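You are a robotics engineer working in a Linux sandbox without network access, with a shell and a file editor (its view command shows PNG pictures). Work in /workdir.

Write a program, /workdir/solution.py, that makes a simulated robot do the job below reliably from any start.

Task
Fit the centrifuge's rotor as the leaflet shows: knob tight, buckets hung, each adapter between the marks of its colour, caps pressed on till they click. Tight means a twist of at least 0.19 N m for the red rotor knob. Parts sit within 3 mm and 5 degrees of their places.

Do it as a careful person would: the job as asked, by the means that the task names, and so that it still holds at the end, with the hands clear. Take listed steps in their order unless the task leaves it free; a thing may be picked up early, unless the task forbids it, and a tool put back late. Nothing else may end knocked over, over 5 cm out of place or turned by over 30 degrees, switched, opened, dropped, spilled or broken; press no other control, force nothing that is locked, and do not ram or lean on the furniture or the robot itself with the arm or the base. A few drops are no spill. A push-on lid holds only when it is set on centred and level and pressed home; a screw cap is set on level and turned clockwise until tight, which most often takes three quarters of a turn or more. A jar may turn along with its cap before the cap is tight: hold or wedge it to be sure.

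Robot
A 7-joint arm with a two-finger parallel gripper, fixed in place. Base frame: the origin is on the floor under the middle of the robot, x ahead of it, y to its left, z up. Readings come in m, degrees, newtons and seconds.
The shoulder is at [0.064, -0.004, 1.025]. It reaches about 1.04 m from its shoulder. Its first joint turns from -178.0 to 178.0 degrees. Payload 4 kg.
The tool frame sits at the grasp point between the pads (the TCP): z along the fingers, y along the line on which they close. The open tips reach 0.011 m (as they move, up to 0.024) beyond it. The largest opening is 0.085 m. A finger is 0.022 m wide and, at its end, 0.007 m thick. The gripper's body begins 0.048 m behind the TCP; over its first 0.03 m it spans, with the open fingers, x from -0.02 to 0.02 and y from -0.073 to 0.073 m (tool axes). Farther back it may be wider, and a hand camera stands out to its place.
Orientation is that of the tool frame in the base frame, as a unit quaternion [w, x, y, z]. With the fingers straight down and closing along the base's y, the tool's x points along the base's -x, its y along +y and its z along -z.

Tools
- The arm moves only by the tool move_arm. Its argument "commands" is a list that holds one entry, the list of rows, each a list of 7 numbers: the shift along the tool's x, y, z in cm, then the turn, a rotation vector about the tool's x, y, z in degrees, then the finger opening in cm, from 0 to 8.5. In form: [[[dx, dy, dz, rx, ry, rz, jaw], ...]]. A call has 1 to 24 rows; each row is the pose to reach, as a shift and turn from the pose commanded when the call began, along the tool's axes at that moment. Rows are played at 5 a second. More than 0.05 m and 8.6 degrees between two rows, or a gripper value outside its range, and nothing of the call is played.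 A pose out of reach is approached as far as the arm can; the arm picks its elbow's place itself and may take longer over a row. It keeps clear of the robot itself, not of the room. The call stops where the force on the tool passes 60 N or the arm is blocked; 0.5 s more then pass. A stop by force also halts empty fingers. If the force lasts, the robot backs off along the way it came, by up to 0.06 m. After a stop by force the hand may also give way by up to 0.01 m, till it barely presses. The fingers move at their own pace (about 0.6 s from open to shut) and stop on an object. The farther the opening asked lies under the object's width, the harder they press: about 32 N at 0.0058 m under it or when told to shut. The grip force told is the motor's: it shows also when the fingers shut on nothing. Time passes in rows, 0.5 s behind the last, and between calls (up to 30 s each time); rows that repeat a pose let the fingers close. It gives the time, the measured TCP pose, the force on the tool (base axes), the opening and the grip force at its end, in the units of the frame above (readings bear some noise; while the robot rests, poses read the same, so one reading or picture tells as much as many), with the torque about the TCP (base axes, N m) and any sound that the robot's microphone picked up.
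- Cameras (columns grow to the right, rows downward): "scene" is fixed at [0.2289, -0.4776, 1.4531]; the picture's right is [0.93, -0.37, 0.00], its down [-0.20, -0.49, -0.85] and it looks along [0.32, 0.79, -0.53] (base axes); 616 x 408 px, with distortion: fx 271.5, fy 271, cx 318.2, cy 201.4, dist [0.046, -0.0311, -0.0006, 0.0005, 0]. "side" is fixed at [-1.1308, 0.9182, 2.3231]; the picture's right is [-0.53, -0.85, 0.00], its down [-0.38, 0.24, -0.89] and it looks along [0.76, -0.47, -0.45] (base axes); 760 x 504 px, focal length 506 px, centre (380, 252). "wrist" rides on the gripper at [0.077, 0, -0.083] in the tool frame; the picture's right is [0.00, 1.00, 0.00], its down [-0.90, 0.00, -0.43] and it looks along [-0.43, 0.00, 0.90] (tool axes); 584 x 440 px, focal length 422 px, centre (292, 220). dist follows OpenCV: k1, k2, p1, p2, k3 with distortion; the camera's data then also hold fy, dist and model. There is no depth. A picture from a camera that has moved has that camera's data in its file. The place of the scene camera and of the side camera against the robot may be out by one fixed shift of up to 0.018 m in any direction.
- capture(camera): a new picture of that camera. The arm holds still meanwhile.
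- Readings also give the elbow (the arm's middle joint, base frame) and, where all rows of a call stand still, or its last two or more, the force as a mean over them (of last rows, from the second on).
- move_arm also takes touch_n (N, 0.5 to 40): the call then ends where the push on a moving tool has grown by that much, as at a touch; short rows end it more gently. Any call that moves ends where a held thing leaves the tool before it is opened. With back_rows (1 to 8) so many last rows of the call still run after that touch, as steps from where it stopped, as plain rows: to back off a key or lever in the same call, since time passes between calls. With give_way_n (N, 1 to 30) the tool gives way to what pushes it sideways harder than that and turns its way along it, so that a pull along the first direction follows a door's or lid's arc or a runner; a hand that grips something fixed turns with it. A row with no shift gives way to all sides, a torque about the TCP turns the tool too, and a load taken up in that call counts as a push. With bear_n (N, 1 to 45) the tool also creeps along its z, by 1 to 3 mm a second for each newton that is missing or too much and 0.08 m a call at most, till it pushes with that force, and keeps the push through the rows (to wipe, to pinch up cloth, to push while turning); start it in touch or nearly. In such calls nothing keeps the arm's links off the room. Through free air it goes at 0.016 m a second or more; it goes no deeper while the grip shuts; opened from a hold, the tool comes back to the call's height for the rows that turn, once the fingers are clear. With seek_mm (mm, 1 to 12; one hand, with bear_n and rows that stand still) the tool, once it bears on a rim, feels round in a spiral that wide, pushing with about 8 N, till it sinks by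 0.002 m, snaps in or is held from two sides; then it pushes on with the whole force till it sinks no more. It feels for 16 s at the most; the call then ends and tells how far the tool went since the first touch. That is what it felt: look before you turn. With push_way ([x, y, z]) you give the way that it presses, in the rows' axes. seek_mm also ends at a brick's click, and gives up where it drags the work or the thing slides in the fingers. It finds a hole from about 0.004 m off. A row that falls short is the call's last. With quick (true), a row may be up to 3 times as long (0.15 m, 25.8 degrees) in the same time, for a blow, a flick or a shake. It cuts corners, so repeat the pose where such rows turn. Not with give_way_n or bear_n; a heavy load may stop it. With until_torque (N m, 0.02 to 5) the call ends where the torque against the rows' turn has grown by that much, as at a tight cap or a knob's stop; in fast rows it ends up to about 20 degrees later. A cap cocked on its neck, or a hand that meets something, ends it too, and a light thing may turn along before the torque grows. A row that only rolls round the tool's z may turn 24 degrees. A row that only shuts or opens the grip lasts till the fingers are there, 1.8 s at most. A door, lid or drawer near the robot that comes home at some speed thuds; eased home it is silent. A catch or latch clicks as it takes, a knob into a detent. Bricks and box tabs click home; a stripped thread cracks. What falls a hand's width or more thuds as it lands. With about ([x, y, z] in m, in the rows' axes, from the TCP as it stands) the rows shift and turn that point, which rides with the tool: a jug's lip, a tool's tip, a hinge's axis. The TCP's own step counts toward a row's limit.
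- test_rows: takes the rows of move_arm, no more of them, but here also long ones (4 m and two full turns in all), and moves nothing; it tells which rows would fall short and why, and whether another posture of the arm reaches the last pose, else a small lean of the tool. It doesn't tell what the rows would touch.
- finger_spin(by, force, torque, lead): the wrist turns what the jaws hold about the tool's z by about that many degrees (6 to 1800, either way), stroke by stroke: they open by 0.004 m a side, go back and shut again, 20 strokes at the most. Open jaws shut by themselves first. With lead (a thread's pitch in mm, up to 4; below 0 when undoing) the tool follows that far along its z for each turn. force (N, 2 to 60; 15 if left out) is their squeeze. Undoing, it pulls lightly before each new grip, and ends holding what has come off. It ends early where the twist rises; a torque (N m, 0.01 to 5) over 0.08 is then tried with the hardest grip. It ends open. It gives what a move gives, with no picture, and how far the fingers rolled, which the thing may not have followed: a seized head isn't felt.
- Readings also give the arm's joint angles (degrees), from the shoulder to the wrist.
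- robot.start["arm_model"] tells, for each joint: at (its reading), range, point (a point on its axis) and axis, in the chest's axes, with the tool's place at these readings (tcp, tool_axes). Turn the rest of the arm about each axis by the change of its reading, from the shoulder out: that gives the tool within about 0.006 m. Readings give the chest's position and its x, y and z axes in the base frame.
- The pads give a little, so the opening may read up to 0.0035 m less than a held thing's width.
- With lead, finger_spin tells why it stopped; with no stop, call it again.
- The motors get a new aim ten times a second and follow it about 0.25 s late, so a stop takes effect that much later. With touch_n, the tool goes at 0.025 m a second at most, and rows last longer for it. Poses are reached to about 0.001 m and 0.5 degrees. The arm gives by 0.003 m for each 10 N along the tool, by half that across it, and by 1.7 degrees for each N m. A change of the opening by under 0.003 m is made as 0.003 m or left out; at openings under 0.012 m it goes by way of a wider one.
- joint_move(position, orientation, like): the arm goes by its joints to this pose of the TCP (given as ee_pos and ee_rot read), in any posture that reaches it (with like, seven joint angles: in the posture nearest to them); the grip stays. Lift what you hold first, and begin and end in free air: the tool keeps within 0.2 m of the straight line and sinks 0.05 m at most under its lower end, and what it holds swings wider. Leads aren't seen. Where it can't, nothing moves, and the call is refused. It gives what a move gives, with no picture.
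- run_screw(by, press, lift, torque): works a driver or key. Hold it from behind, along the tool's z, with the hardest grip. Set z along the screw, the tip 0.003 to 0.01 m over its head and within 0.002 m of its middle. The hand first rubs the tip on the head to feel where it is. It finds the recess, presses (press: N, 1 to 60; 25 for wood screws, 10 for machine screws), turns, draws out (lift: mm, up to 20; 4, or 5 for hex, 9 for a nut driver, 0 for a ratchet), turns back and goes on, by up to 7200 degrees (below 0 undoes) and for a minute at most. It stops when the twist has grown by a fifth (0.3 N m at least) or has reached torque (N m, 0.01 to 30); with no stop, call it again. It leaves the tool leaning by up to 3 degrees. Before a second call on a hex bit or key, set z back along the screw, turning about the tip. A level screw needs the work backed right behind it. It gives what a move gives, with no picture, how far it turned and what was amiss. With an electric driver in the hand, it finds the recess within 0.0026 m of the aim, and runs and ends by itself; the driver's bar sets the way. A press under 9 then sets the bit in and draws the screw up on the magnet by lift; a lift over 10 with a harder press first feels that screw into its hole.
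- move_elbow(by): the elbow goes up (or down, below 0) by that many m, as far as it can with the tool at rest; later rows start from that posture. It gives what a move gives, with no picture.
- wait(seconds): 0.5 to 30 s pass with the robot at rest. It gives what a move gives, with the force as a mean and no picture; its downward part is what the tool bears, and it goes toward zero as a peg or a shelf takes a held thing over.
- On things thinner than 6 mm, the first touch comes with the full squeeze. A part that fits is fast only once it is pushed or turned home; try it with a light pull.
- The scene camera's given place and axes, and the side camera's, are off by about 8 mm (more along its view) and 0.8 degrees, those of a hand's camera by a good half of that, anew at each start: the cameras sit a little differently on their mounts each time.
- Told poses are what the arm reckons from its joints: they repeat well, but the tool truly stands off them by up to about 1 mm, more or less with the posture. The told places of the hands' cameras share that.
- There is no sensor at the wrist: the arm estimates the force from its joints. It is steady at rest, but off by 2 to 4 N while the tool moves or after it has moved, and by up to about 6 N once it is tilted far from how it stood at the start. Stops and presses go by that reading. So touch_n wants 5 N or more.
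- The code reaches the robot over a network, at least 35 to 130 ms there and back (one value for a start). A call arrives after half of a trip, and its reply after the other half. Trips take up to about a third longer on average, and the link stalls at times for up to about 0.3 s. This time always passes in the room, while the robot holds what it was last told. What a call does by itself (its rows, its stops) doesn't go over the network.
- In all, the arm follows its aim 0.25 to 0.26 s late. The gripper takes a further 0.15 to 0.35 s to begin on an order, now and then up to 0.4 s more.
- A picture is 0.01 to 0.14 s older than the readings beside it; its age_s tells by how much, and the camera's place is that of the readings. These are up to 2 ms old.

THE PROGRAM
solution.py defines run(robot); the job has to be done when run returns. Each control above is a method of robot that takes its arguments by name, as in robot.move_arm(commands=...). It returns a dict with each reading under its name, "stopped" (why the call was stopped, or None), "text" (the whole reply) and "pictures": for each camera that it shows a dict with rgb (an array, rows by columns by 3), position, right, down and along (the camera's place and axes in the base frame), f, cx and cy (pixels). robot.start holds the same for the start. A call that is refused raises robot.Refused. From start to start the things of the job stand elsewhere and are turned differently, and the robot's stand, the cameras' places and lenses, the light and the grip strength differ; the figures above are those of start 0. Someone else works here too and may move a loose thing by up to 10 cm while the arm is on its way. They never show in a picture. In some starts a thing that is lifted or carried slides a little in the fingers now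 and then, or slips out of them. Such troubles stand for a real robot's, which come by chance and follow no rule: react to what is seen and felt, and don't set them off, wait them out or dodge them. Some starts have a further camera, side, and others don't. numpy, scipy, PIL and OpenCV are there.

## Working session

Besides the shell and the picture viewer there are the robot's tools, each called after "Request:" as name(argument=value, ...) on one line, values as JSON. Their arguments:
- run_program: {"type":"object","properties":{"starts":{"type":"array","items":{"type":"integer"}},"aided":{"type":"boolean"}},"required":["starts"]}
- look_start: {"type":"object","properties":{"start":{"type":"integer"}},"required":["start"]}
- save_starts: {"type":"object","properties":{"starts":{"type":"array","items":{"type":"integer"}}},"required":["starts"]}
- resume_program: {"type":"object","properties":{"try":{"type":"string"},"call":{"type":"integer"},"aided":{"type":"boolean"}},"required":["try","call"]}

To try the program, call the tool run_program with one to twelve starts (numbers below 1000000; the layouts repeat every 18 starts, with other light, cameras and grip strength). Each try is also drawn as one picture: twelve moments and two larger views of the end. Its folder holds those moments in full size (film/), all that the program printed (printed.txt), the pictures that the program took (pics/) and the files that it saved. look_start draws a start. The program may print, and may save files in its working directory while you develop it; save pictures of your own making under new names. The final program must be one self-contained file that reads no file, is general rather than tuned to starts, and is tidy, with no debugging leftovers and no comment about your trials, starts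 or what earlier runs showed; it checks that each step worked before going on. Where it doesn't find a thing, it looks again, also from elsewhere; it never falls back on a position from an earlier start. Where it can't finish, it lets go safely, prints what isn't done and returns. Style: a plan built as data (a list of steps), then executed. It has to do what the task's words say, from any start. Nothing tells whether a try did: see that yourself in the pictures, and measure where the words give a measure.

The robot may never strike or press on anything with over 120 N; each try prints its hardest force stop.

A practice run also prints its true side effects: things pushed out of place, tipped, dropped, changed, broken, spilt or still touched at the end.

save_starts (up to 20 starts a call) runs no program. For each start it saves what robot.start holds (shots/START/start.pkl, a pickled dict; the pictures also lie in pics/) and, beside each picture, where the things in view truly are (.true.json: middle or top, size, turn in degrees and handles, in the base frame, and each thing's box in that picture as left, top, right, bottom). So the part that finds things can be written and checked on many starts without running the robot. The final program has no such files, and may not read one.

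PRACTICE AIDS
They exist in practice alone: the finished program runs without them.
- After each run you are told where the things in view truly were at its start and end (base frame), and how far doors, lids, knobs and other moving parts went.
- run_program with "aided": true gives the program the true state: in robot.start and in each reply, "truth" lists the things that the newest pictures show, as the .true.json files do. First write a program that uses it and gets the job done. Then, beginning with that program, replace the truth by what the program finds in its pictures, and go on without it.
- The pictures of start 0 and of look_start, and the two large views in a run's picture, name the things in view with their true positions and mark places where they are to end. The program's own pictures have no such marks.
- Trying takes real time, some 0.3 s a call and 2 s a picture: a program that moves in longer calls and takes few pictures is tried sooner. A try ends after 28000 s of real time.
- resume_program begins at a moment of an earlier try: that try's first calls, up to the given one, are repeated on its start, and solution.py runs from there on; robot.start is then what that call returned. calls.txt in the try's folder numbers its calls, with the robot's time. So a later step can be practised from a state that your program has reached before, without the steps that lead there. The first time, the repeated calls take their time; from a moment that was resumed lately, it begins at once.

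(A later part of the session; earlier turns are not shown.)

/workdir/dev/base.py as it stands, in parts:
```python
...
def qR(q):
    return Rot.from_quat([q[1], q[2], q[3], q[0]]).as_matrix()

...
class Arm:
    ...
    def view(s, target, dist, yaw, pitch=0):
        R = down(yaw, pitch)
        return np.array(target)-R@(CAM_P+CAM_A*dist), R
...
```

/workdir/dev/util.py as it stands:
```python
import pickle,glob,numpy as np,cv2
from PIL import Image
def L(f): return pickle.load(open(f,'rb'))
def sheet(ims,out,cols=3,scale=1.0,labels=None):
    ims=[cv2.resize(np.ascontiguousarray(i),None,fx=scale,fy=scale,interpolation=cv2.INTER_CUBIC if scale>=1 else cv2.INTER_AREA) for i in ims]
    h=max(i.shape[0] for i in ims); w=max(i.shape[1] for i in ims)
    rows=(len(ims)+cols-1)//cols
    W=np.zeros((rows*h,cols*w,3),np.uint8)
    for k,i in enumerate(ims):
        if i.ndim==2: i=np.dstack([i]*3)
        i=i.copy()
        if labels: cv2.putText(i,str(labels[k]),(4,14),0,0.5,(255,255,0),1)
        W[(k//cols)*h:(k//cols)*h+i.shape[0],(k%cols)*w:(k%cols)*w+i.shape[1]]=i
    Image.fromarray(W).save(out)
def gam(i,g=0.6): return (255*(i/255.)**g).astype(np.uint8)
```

```bash
cd /workdir && cat > /tmp/s.py <<'E'
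import sys; sys.path.insert(0,'/workdir/dev')
from util import *
ims=[L(f'shots/{s}/start.pkl')['pictures']['wrist']['rgb'] for s in range(18)]
sheet(ims,'v/a.png',5,0.62,list(range(18)))
from base import qR
for s in range(18):
    d=L(f'shots/{s}/start.pkl'); w=d['pictures']['wrist']; R=qR(d['ee_rot'])
    print(s,np.round(R.T@(w['position']-d['ee_pos']),4),np.round(R.T@w['along'],4),w['f'],w['rgb'].shape,d['ee_pos'],d['chest position'],list(w.keys())[4:])
E
python /tmp/s.py; head -30 runs/008_start3/calls.txt | cut -c1-150
```

```text
0 [ 0.0767  0.0001 -0.0824] [-4.313e-01 -9.000e-04  9.022e-01] 422.2 (440, 584, 3) [0.4571, -0.0486, 1.0695] [0.0001, -0.0, 1.0248] ['f', 'cx', 'cy', 'age_s', 'rgb']
1 [ 0.0768  0.0004 -0.0827] [-4.316e-01  2.000e-04  9.020e-01] 422.2 (440, 584, 3) [0.4353, 0.1477, 1.0835] [-0.0001, 0.0001, 1.0248] ['f', 'cx', 'cy', 'age_s', 'rgb']
2 [ 0.0767  0.0004 -0.0825] [-0.4299 -0.0018  0.9029] 422.2 (440, 584, 3) [0.0915, 0.4511, 1.0542] [-0.0, -0.0, 1.0249] ['f', 'cx', 'cy', 'age_s', 'rgb']
3 [ 0.0765  0.0003 -0.0825] [-0.4314  0.002   0.9022] 422.2 (440, 584, 3) [0.134, 0.3515, 1.1342] [0.0001, -0.0001, 1.0248] ['f', 'cx', 'cy', 'age_s', 'rgb']
4 [ 0.0767  0.0002 -0.0827] [-0.4307 -0.0013  0.9025] 422.2 (440, 584, 3) [0.2456, 0.3893, 1.0752] [-0.0, -0.0, 1.0248] ['f', 'cx', 'cy', 'age_s', 'rgb']
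5 [ 0.0767  0.0004 -0.0828] [-0.428  -0.001   0.9039] 422.2 (440, 584, 3) [0.456, 0.1118, 1.0978] [0.0001, -0.0001, 1.0247] ['f', 'cx', 'cy', 'age_s', 'rgb']
6 [ 0.0767  0.0003 -0.0827] [-4.301e-01 -3.000e-04  9.028e-01] 422.2 (440, 584, 3) [0.1074, 0.4541, 1.0553] [-0.0001, 0.0001, 1.0247] ['f', 'cx', 'cy', 'age_s', 'rgb']
7 [ 0.0768  0.0003 -0.0825] [-4.317e-01  4.000e-04  9.020e-01] 422.2 (440, 584, 3) [0.3549, 0.2922, 1.1017] [-0.0002, 0.0001, 1.0249] ['f', 'cx', 'cy', 'age_s', 'rgb']
8 [ 0.0769  0.0004 -0.0823] [-4.315e-01 -3.000e-04  9.021e-01] 422.2 (440, 584, 3) [0.3266, 0.3238, 1.0715] [-0.0002, -0.0, 1.0249] ['f', 'cx', 'cy', 'age_s', 'rgb']
9 [ 0.077   0.0003 -0.0825] [-4.282e-01  2.000e-04  9.036e-01] 422.2 (440, 584, 3) [0.3253, 0.2835, 1.1505] [-0.0, 0.0, 1.0249] ['f', 'cx', 'cy', 'age_s', 'rgb']
10 [ 0.0768  0.0004 -0.0827] [-4.306e-01 -2.000e-04  9.026e-01] 422.2 (440, 584, 3) [0.5221, 0.1482, 1.0853] [-0.0, -0.0, 1.0249] ['f', 'cx', 'cy', 'age_s', 'rgb']
11 [ 0.0768  0.0003 -0.0827] [-4.300e-01 -9.000e-04  9.029e-01] 422.2 (440, 584, 3) [0.0834, 0.3666, 1.1454] [-0.0001, 0.0, 1.0248] ['f', 'cx', 'cy', 'age_s', 'rgb']
12 [ 0.0771  0.0002 -0.0825] [-0.4304  0.      0.9026] 422.2 (440, 584, 3) [0.1317, 0.3528, 1.1029] [0.0001, -0.0, 1.0249] ['f', 'cx', 'cy', 'age_s', 'rgb']
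13 [ 0.0769  0.0004 -0.0825] [-4.301e-01 -1.000e-04  9.028e-01] 422.2 (440, 584, 3) [0.377, -0.0023, 1.1419] [0.0001, -0.0, 1.0247] ['f', 'cx', 'cy', 'age_s', 'rgb']
14 [ 0.0771  0.0002 -0.0825] [-4.320e-01  1.000e-04  9.019e-01] 422.2 (440, 584, 3) [0.4578, -0.0454, 1.1085] [-0.0001, -0.0001, 1.0247] ['f', 'cx', 'cy', 'age_s', 'rgb']
15 [ 0.0769  0.0001 -0.0825] [-4.303e-01 -4.000e-04  9.027e-01] 422.2 (440, 584, 3) [0.421, 0.1849, 1.1232] [-0.0002, -0.0002, 1.0247] ['f', 'cx', 'cy', 'age_s', 'rgb']
16 [ 0.0767  0.0002 -0.0826] [-0.4303  0.0011  0.9027] 422.2 (440, 584, 3) [0.3743, 0.3051, 1.0595] [0.0001, 0.0, 1.025] ['f', 'cx', 'cy', 'age_s', 'rgb']
17 [ 0.0769  0.0004 -0.0826] [-0.4313 -0.0013  0.9023] 422.2 (440, 584, 3) [0.3742, 0.0388, 1.1549] [-0.0, 0.0002, 1.0249] ['f', 'cx', 'cy', 'age_s', 'rgb']
1 5.9 s joint_move
2 5.9 s capture
3 8.1 s joint_move
4 8.1 s capture
5 10.3 s joint_move
6 10.3 s capture
7 12.9 s joint_move
8 13.0 s capture
9 18.7 s joint_move
10 18.8 s capture
11 28.5 s joint_move
12 28.5 s capture
13 29.6 s move_arm
14 33.0 s joint_move
15 33.0 s capture
16 35.3 s joint_move
17 35.3 s capture
18 38.4 s joint_move
19 38.4 s capture
20 39.6 s move_arm
21 41.0 s move_arm
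22 42.8 s move_arm
23 45.0 s move_arm
24 47.1 s joint_move
25 47.1 s capture
26 49.1 s joint_move
27 50.8 s move_arm
28 52.9 s move_arm
29 54.0 s move_arm
30 56.5 s move_arm
```

View /workdir/v/a.png

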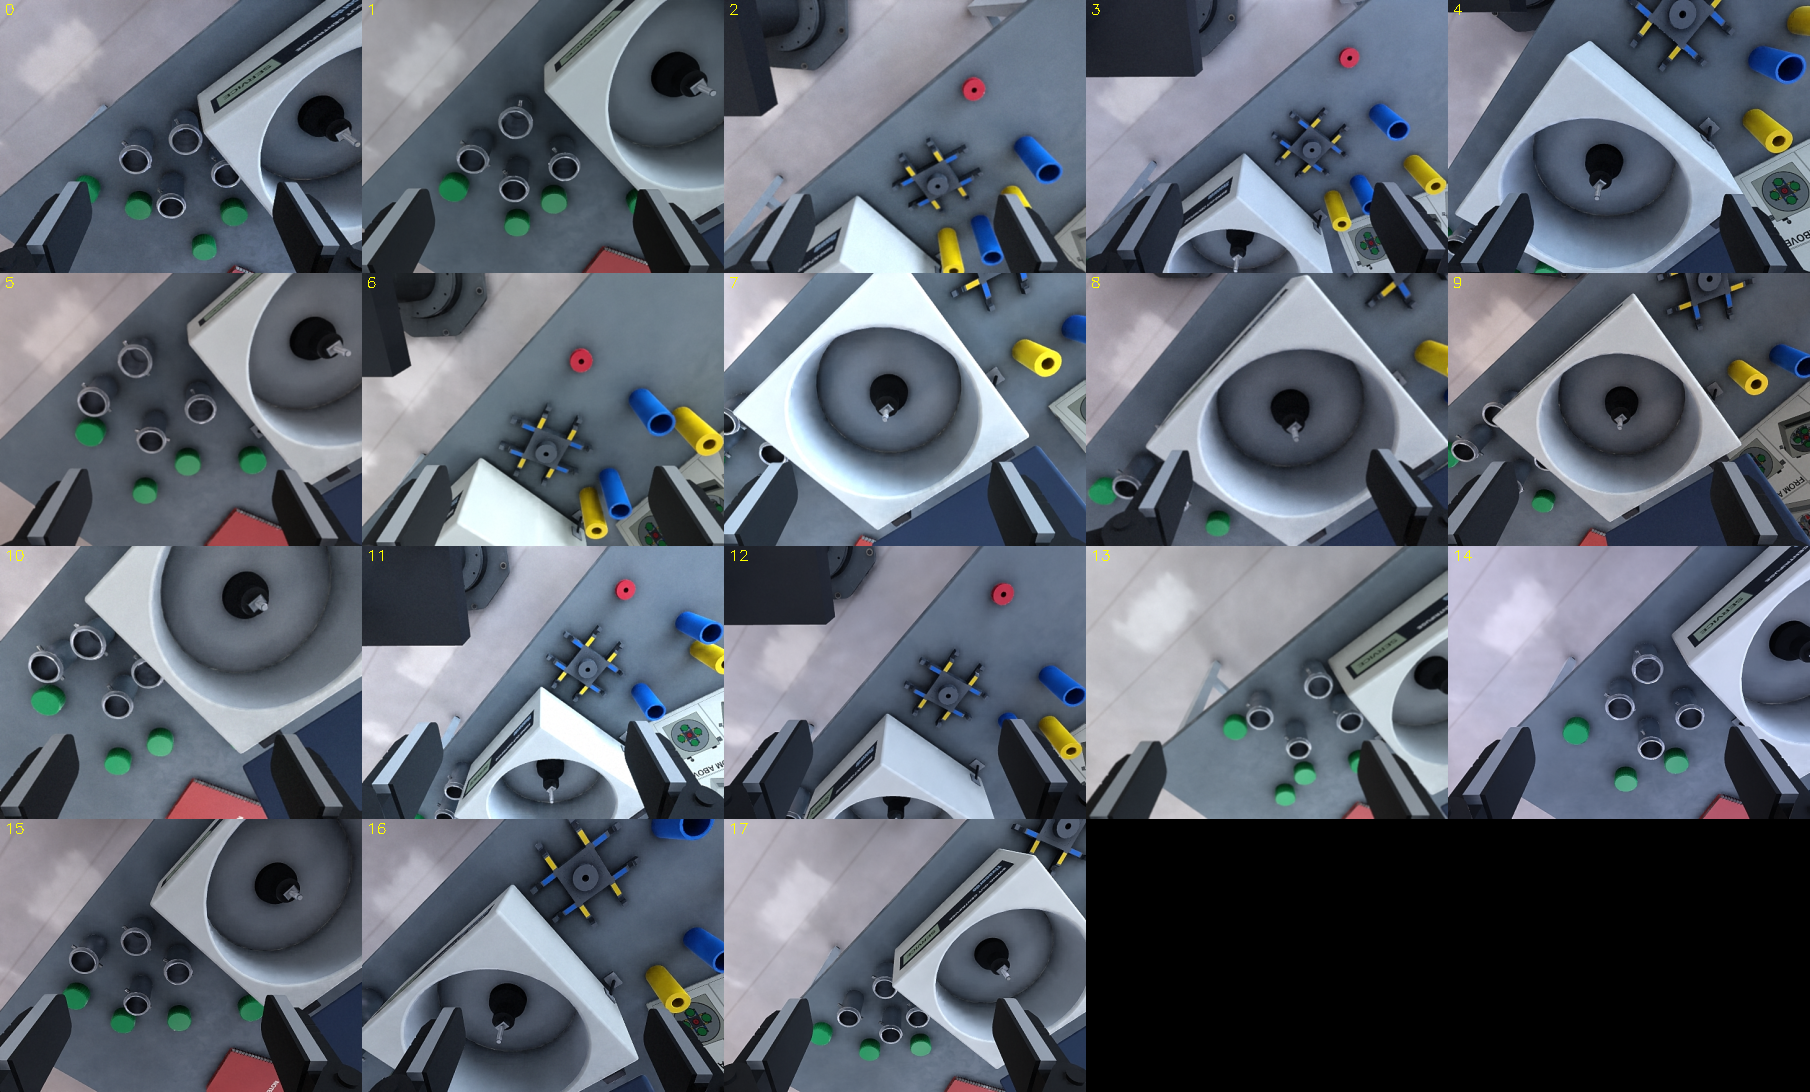

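```bash
cd /workdir && cat > /tmp/s.py <<'E'
import sys; sys.path.insert(0,'/workdir/dev')
from util import *
def P(d):
    R=np.array([d['right'],d['down'],d['along']]); K=np.array([[d['f'],0,291.5],[0,d['f'],219.5],[0,0,1]])
    return K@np.c_[R,-R@d['position']]
for s in (1,2,3,5,6):
    a=L(f'runs/008_start{s}/006_leaf.pkl')
    X=[]
    for n in ('000_survey','007_side'):
        b=L(f'runs/008_start{s}/{n}.pkl')
        sf=cv2.SIFT_create(contrastThreshold=0.02); ka,da=sf.detectAndCompute(a['rgb'],None); kb,db=sf.detectAndCompute(b['rgb'],None)
        m=[x for x,y in cv2.BFMatcher().knnMatch(da,db,2) if x.distance<.8*y.distance]
        pa=np.array([ka[x.queryIdx].pt for x in m]); pb=np.array([kb[x.trainIdx].pt for x in m])
        Y=cv2.triangulatePoints(P(a),P(b),pa.T,pb.T); r=P(a)@Y; e=np.linalg.norm((r[:2]/r[2]).T-pa,axis=1); Y=(Y[:3]/Y[3]).T
        X.append(Y[(e<2)&(Y[:,2]>.73)&(Y[:,2]<1.1)])
    X=np.vstack(X); best=None; rng=np.random.default_rng(0)
    for i in range(2000):
        p=X[rng.choice(len(X),3,replace=False)]; n=np.cross(p[1]-p[0],p[2]-p[0]); 
        if np.linalg.norm(n)<1e-6: continue
        n/=np.linalg.norm(n); k=abs((X-p[0])@n)<.003
        if best is None or k.sum()>best[0].sum(): best=(k,n*np.sign(n[2]))
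    k,n=best; print(s,len(X),k.sum(),'slope',np.degrees(np.arccos(n[2])),'dir',np.degrees(np.arctan2(-n[1],-n[0])),X[k].min(0),X[k].max(0))
ims=[L(f'runs/008_start{s}/006_leaf.pkl')['rgb'] for s in (2,3,6)]
for s in (3,4,11,12,9,16,2,6):
    d=L(f'shots/{s}/start.pkl')['pictures']
    if 'side' in d and len(ims)<6: ims.append(cv2.resize(d['side']['rgb'][150:370,234:526],None,fx=2,fy=2,interpolation=cv2.INTER_CUBIC))
sheet(ims,'v/a.png',3)
E
python /tmp/s.py
```

```text
1 50 13 slope 19.559121891602047 dir -173.0425216215873 [0.13471246 0.51414122 0.73256564] [0.41859025 0.90995907 0.82832866]
2 168 52 slope 60.10629011919537 dir 59.02648975809685 [0.24862052 0.64931415 0.75278064] [0.58700736 0.8753471  0.86933089]
3 159 34 slope 60.664134972466606 dir 25.751194500316714 [0.37140322 0.50732545 0.77604139] [0.55551655 0.8239229  0.90109615]
5 150 72 slope 59.84054413404698 dir 39.04156685163882 [0.41658705 0.58020871 0.73390209] [0.62253782 0.76186529 0.83702732]
6 205 66 slope 58.7439298785334 dir 58.01926028812359 [0.18980529 0.59668971 0.75549913] [0.49881928 0.8212071  0.86434201]
```

View /workdir/v/a.png

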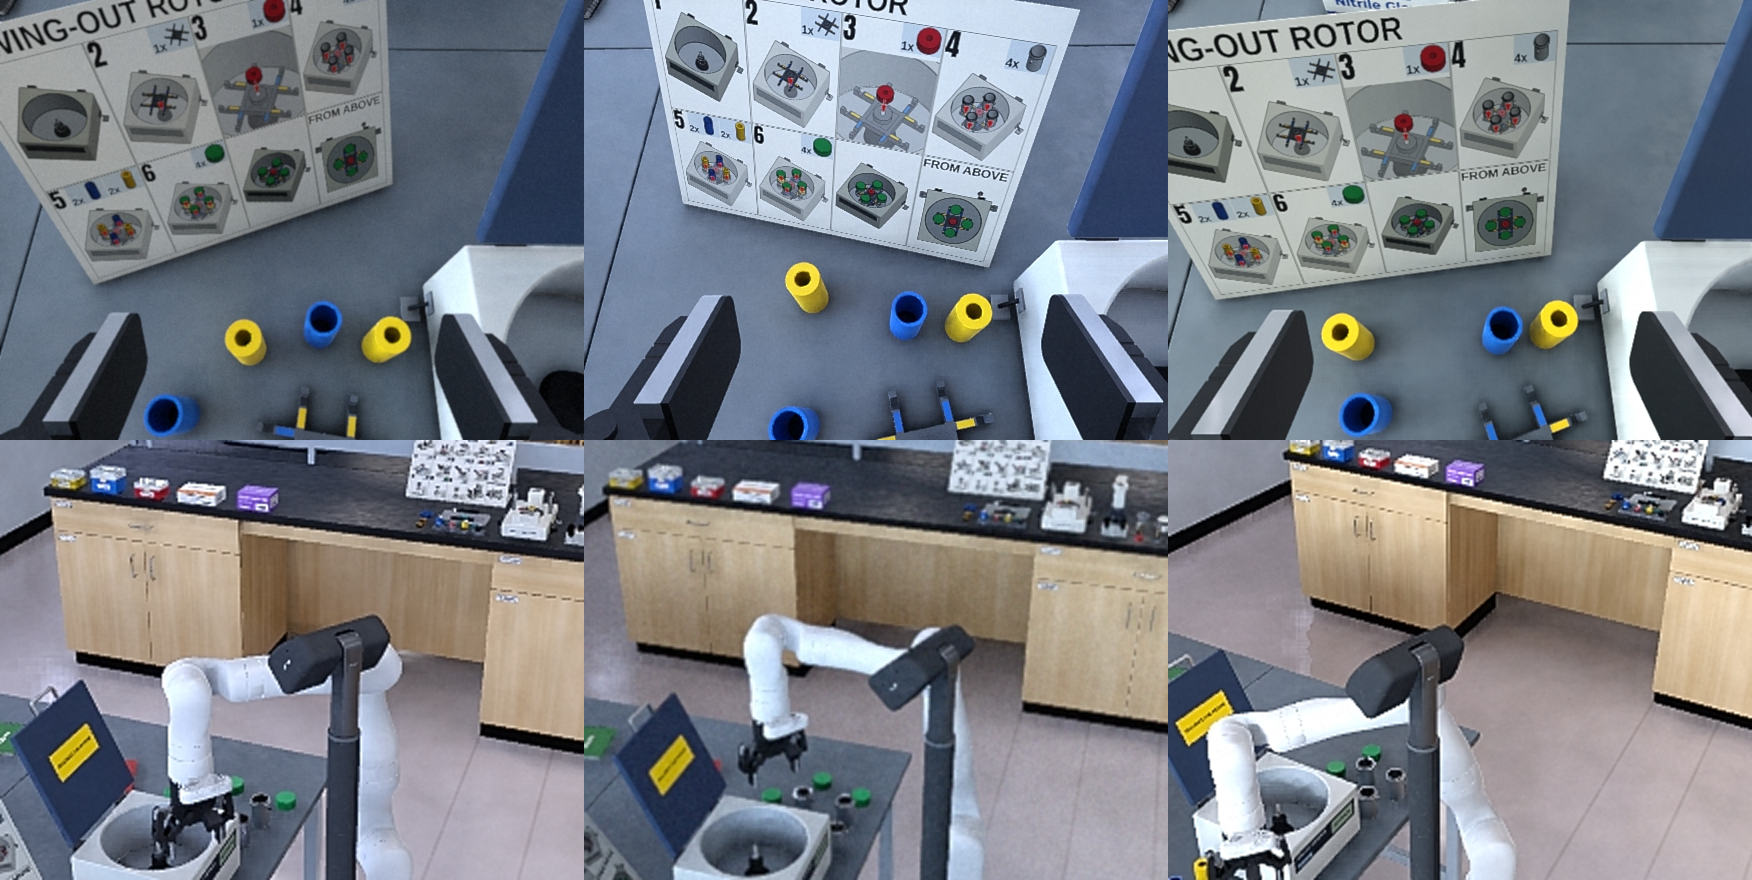

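```bash
mkdir -p /workdir/src && cd /workdir && cat > src/10_geometry.py <<'E'
# ---------------------------------------------------------------- geometry
# A pose is a 4 x 4 matrix. Lengths are in metres, angles in degrees.

UP = np.array([0.0, 0.0, 1.0])


def pose_of(position=(0, 0, 0), axes=np.eye(3)):
    pose = np.eye(4)
    pose[:3, :3], pose[:3, 3] = axes, position
    return pose


def shift(x=0.0, y=0.0, z=0.0):
    return pose_of((x, y, z))


def turn(axis, degrees):
    return pose_of(axes=Rotation.from_euler(axis, degrees, degrees=True).as_matrix())


def raised(pose, height):
    return shift(z=height) @ pose


def carry(pose, points):
    """Points given in the frame `pose`, expressed in its parent frame."""
    return np.asarray(points) @ pose[:3, :3].T + pose[:3, 3]


def within(pose, points):
    """Points given in the parent frame, expressed in the frame `pose`."""
    return (np.asarray(points) - pose[:3, 3]) @ pose[:3, :3]


def nudged(pose, step):
    """The pose after a shift and a turn (radians) along its own axes."""
    return pose @ pose_of(step[:3], Rotation.from_rotvec(step[3:]).as_matrix())


def between(a, b, share):
    spin = Rotation.from_matrix(a[:3, :3].T @ b[:3, :3]).as_rotvec()
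    return nudged(a, share * np.r_[within(a, b[:3, 3]), spin])


def distance(a, b):
    return norm(a[:3, 3] - b[:3, 3])


def angle(a, b):
    return np.degrees(Rotation.from_matrix(a[:3, :3].T @ b[:3, :3]).magnitude())


def heading(vector):
    return np.degrees(np.arctan2(vector[1], vector[0]))


def tilt(pose):
    return np.degrees(np.arccos(np.clip(pose[2, 2], -1, 1)))


def wrapped(degrees, period=360):
    return (degrees + period / 2) % period - period / 2


def circle(radius, height, count=48):
    """Points of a level circle and their outward directions."""
    a = np.arange(count) * 2 * np.pi / count
    outward = np.c_[np.cos(a), np.sin(a), np.zeros(count)]
    return outward * radius + UP * height, outward


def rectangle(middle, half_x, half_y, count=6):
    """Points on the sides of a level rectangle, away from its corners, and their outward directions."""
    along = np.linspace(-0.7, 0.7, count)[:, None]
    points, outward = [], []
    for x, y in ((1, 0), (0, 1), (-1, 0), (0, -1)):
        points.append(middle + ([x, y, 0] + along * [-y, x, 0]) * [half_x, half_y, 0])
        outward.append(np.tile([x, y, 0.0], (count, 1)))
    return np.vstack(points), np.vstack(outward)


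def box_gap(points, low, high):
    """Signed distance of points from a box."""
    d = np.maximum(np.subtract(low, points), points - np.asarray(high))
    return norm(np.maximum(d, 0), axis=-1) + np.minimum(d.max(axis=-1), 0)


def cylinder_gap(points, radius, low, high):
    """Signed distance of points from a cylinder about the z axis."""
    flat = np.stack([np.hypot(points[..., 0], points[..., 1]), points[..., 2]], axis=-1)
    return box_gap(flat, (-radius, low), (radius, high))


def box_corners(low, high):
    return np.array(list(product(*zip(low, high))))


def box_skin(low, high, spacing):
    """Points spread over the faces of a box."""
    ticks = [np.linspace(a, b, int(np.ceil((b - a) / spacing)) + 1) for a, b in zip(low, high)]
    grid = np.stack(np.meshgrid(*ticks), axis=-1).reshape(-1, 3)
    return grid[box_gap(grid, low, high) > -1e-6]


E
cat > src/00_head.py <<'E'
"""Fit a swing-out rotor into a centrifuge: rotor, knob, buckets, adapters, caps."""

from dataclasses import dataclass
from functools import lru_cache
from itertools import product

import cv2
import numpy as np
from numpy.linalg import inv, norm
from scipy.spatial.transform import Rotation


E
cat > src/20_hand.py <<'E'
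# ---------------------------------------------------------------- the hand

FULL_OPENING = 0.085
CAMERA_ON_TOOL = shift(0.0769, 0.0002, -0.0826) @ turn("y", -25.5) @ turn("z", 90)


def tip_reach(opening):
    """How far the finger tips stand beyond the TCP at this opening."""
    link = 0.05715
    return 0.024 - link + np.sqrt(link ** 2 - (opening / 2 - 0.0055) ** 2)


def finger_boxes(opening):
    """Pads, finger backs and knuckles as boxes in the tool frame."""
    tip, half = tip_reach(opening), opening / 2
    boxes = []
    for width, inner, outer, back, front in ((0.011, 0.0, 0.007, 0.0375, 0.0),
                                             (0.010, 0.007, 0.0135, 0.040, 0.006),
                                             (0.020, 0.0, 0.030, 0.075, 0.040)):
        for side in (1, -1):
            near, far = sorted((side * (half + inner), side * (half + outer)))
            boxes.append(((-width, near, tip - back), (width, far, tip - front)))
    return boxes


E
cat > src/30_vision.py <<'E'
# ---------------------------------------------------------------- pictures and edge fitting

# colour: (weights of red, green and blue that bring it out, hue in degrees, hue tolerance, least saturation)
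COLOURS = {
    "red": ((1.0, -0.7, -0.3), 352, 16, 0.45),
    "yellow": ((0.5, 0.5, -1.0), 53, 18, 0.42),
    "green": ((-0.8, 1.0, -0.2), 146, 20, 0.38),
    "blue": ((-1.0, 0.0, 1.0), 217, 16, 0.62),
}


@dataclass
class Edge:
    """Points along an edge, the directions in which `shade` drops across it, and that shade."""
    points: np.ndarray
    outward: np.ndarray
    shade: str


class View:
    """One picture of the wrist camera, with the camera's pose corrected by `mount`."""

    def __init__(self, picture, opening, mount):
        self.rgb = cv2.GaussianBlur(np.asarray(picture["rgb"], np.float32), (0, 0), 0.7)
        axes = np.c_[picture["right"], picture["down"], picture["along"]]
        self.told = pose_of(picture["position"], Rotation.from_matrix(axes).as_matrix())
        self.camera = self.told @ mount
        self.tool = self.told @ inv(CAMERA_ON_TOOL)
        self.focal = picture["f"]
        self.centre = np.array([picture["cx"], picture["cy"]]) - 0.5
        self.shades = {"light": self.rgb.mean(axis=2), "dark": -self.rgb.mean(axis=2)}
        for colour, (weights, *_) in COLOURS.items():
            self.shades[colour] = self.rgb @ np.float32(weights)
        self.free = np.zeros(self.rgb.shape[:2], np.uint8)
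        self.free[4:-4, 4:-4] = 1
        for box in finger_boxes(opening):
            self.cover(carry(self.tool, box_corners(*box)))

    @property
    def eye(self):
        return self.camera[:3, 3]

    def project(self, points):
        local = within(self.camera, points)
        return local[..., :2] / np.maximum(local[..., 2:], 0.01) * self.focal + self.centre

    def on_level(self, pixels, height):
        """Where the rays through these pixels meet a level plane."""
        flat = (np.asarray(pixels) - self.centre) / self.focal
        rays = np.concatenate([flat, np.ones_like(flat[..., :1])], axis=-1) @ self.camera[:3, :3].T
        return self.eye + rays * (height - self.eye[2]) / np.minimum(rays[..., 2:], -0.05)

    def cover(self, points, margin=2):
        """Leave out the part of the picture that a convex body hides."""
        hull = cv2.convexHull(np.round(self.project(points)).astype(np.int32))
        cv2.fillConvexPoly(self.free, hull, 0)
        cv2.polylines(self.free, [hull], True, 0, 2 * margin)

    def shows(self, points):
        return sample(self.free, self.project(points), cv2.INTER_NEAREST) > 0

    def mask(self, colour):
        _, hue, tolerance, saturation = COLOURS[colour]
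        h, s, v = cv2.split(cv2.cvtColor(self.rgb, cv2.COLOR_RGB2HSV))
        return ((abs(wrapped(h - hue)) < tolerance) & (s > saturation) & (s * v > 12)).astype(np.uint8)


def sample(image, pixels, method=cv2.INTER_LINEAR):
    grid = np.float32(pixels).reshape(-1, pixels.shape[-2], 2)
    return cv2.remap(image, grid, None, method).reshape(pixels.shape[:-1])


def match_edges(view, pose, edges, reach):
    """Seek the edges of a body at `pose` within `reach` pixels.

    Gives the points that were matched, how far each has to move in pixels, its pixels
    of motion per metre along the base axes, and the number of points in view.
    """
    found, in_view = [], 0
    steps = np.arange(-reach - 1, reach + 1.1, 0.25)
    for edge in edges:
        points = carry(pose, edge.points)
        shown = view.shows(points) if len(points) else []
        if not np.any(shown):
            continue
        points, outward = points[shown], edge.outward[shown] @ pose[:3, :3].T
        in_view += len(points)
        pixels = view.project(points)
        motion = np.stack([view.project(points + 1e-5 * axis) - pixels for axis in np.eye(3)], axis=2) / 1e-5
        found.append((points, pixels, motion, outward, edge.shade))
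    return found, in_view
E
python - <<'E'
import sys; sys.path.insert(0,'/workdir/dev')
from util import *
ims=[]
for s in (1,2,5,6):
    for n in ('heldbucket','heldadapter','heldknob'):
        f=glob.glob(f'/workdir/runs/008_start{s}/*{n}.pkl')
        if f: ims.append(gam(L(f[0])['rgb'][140:410,195:405],.75))
    f=glob.glob(f'/workdir/runs/008_start{s}/*prebucket.pkl')
    if f: ims.append(cv2.resize(gam(L(f[0])['rgb'][90:225,240:345],.75),None,fx=2,fy=2,interpolation=cv2.INTER_CUBIC))
sheet(ims[:12],'/workdir/v/a.png',4,2)
E
```

```text
(no output)
```

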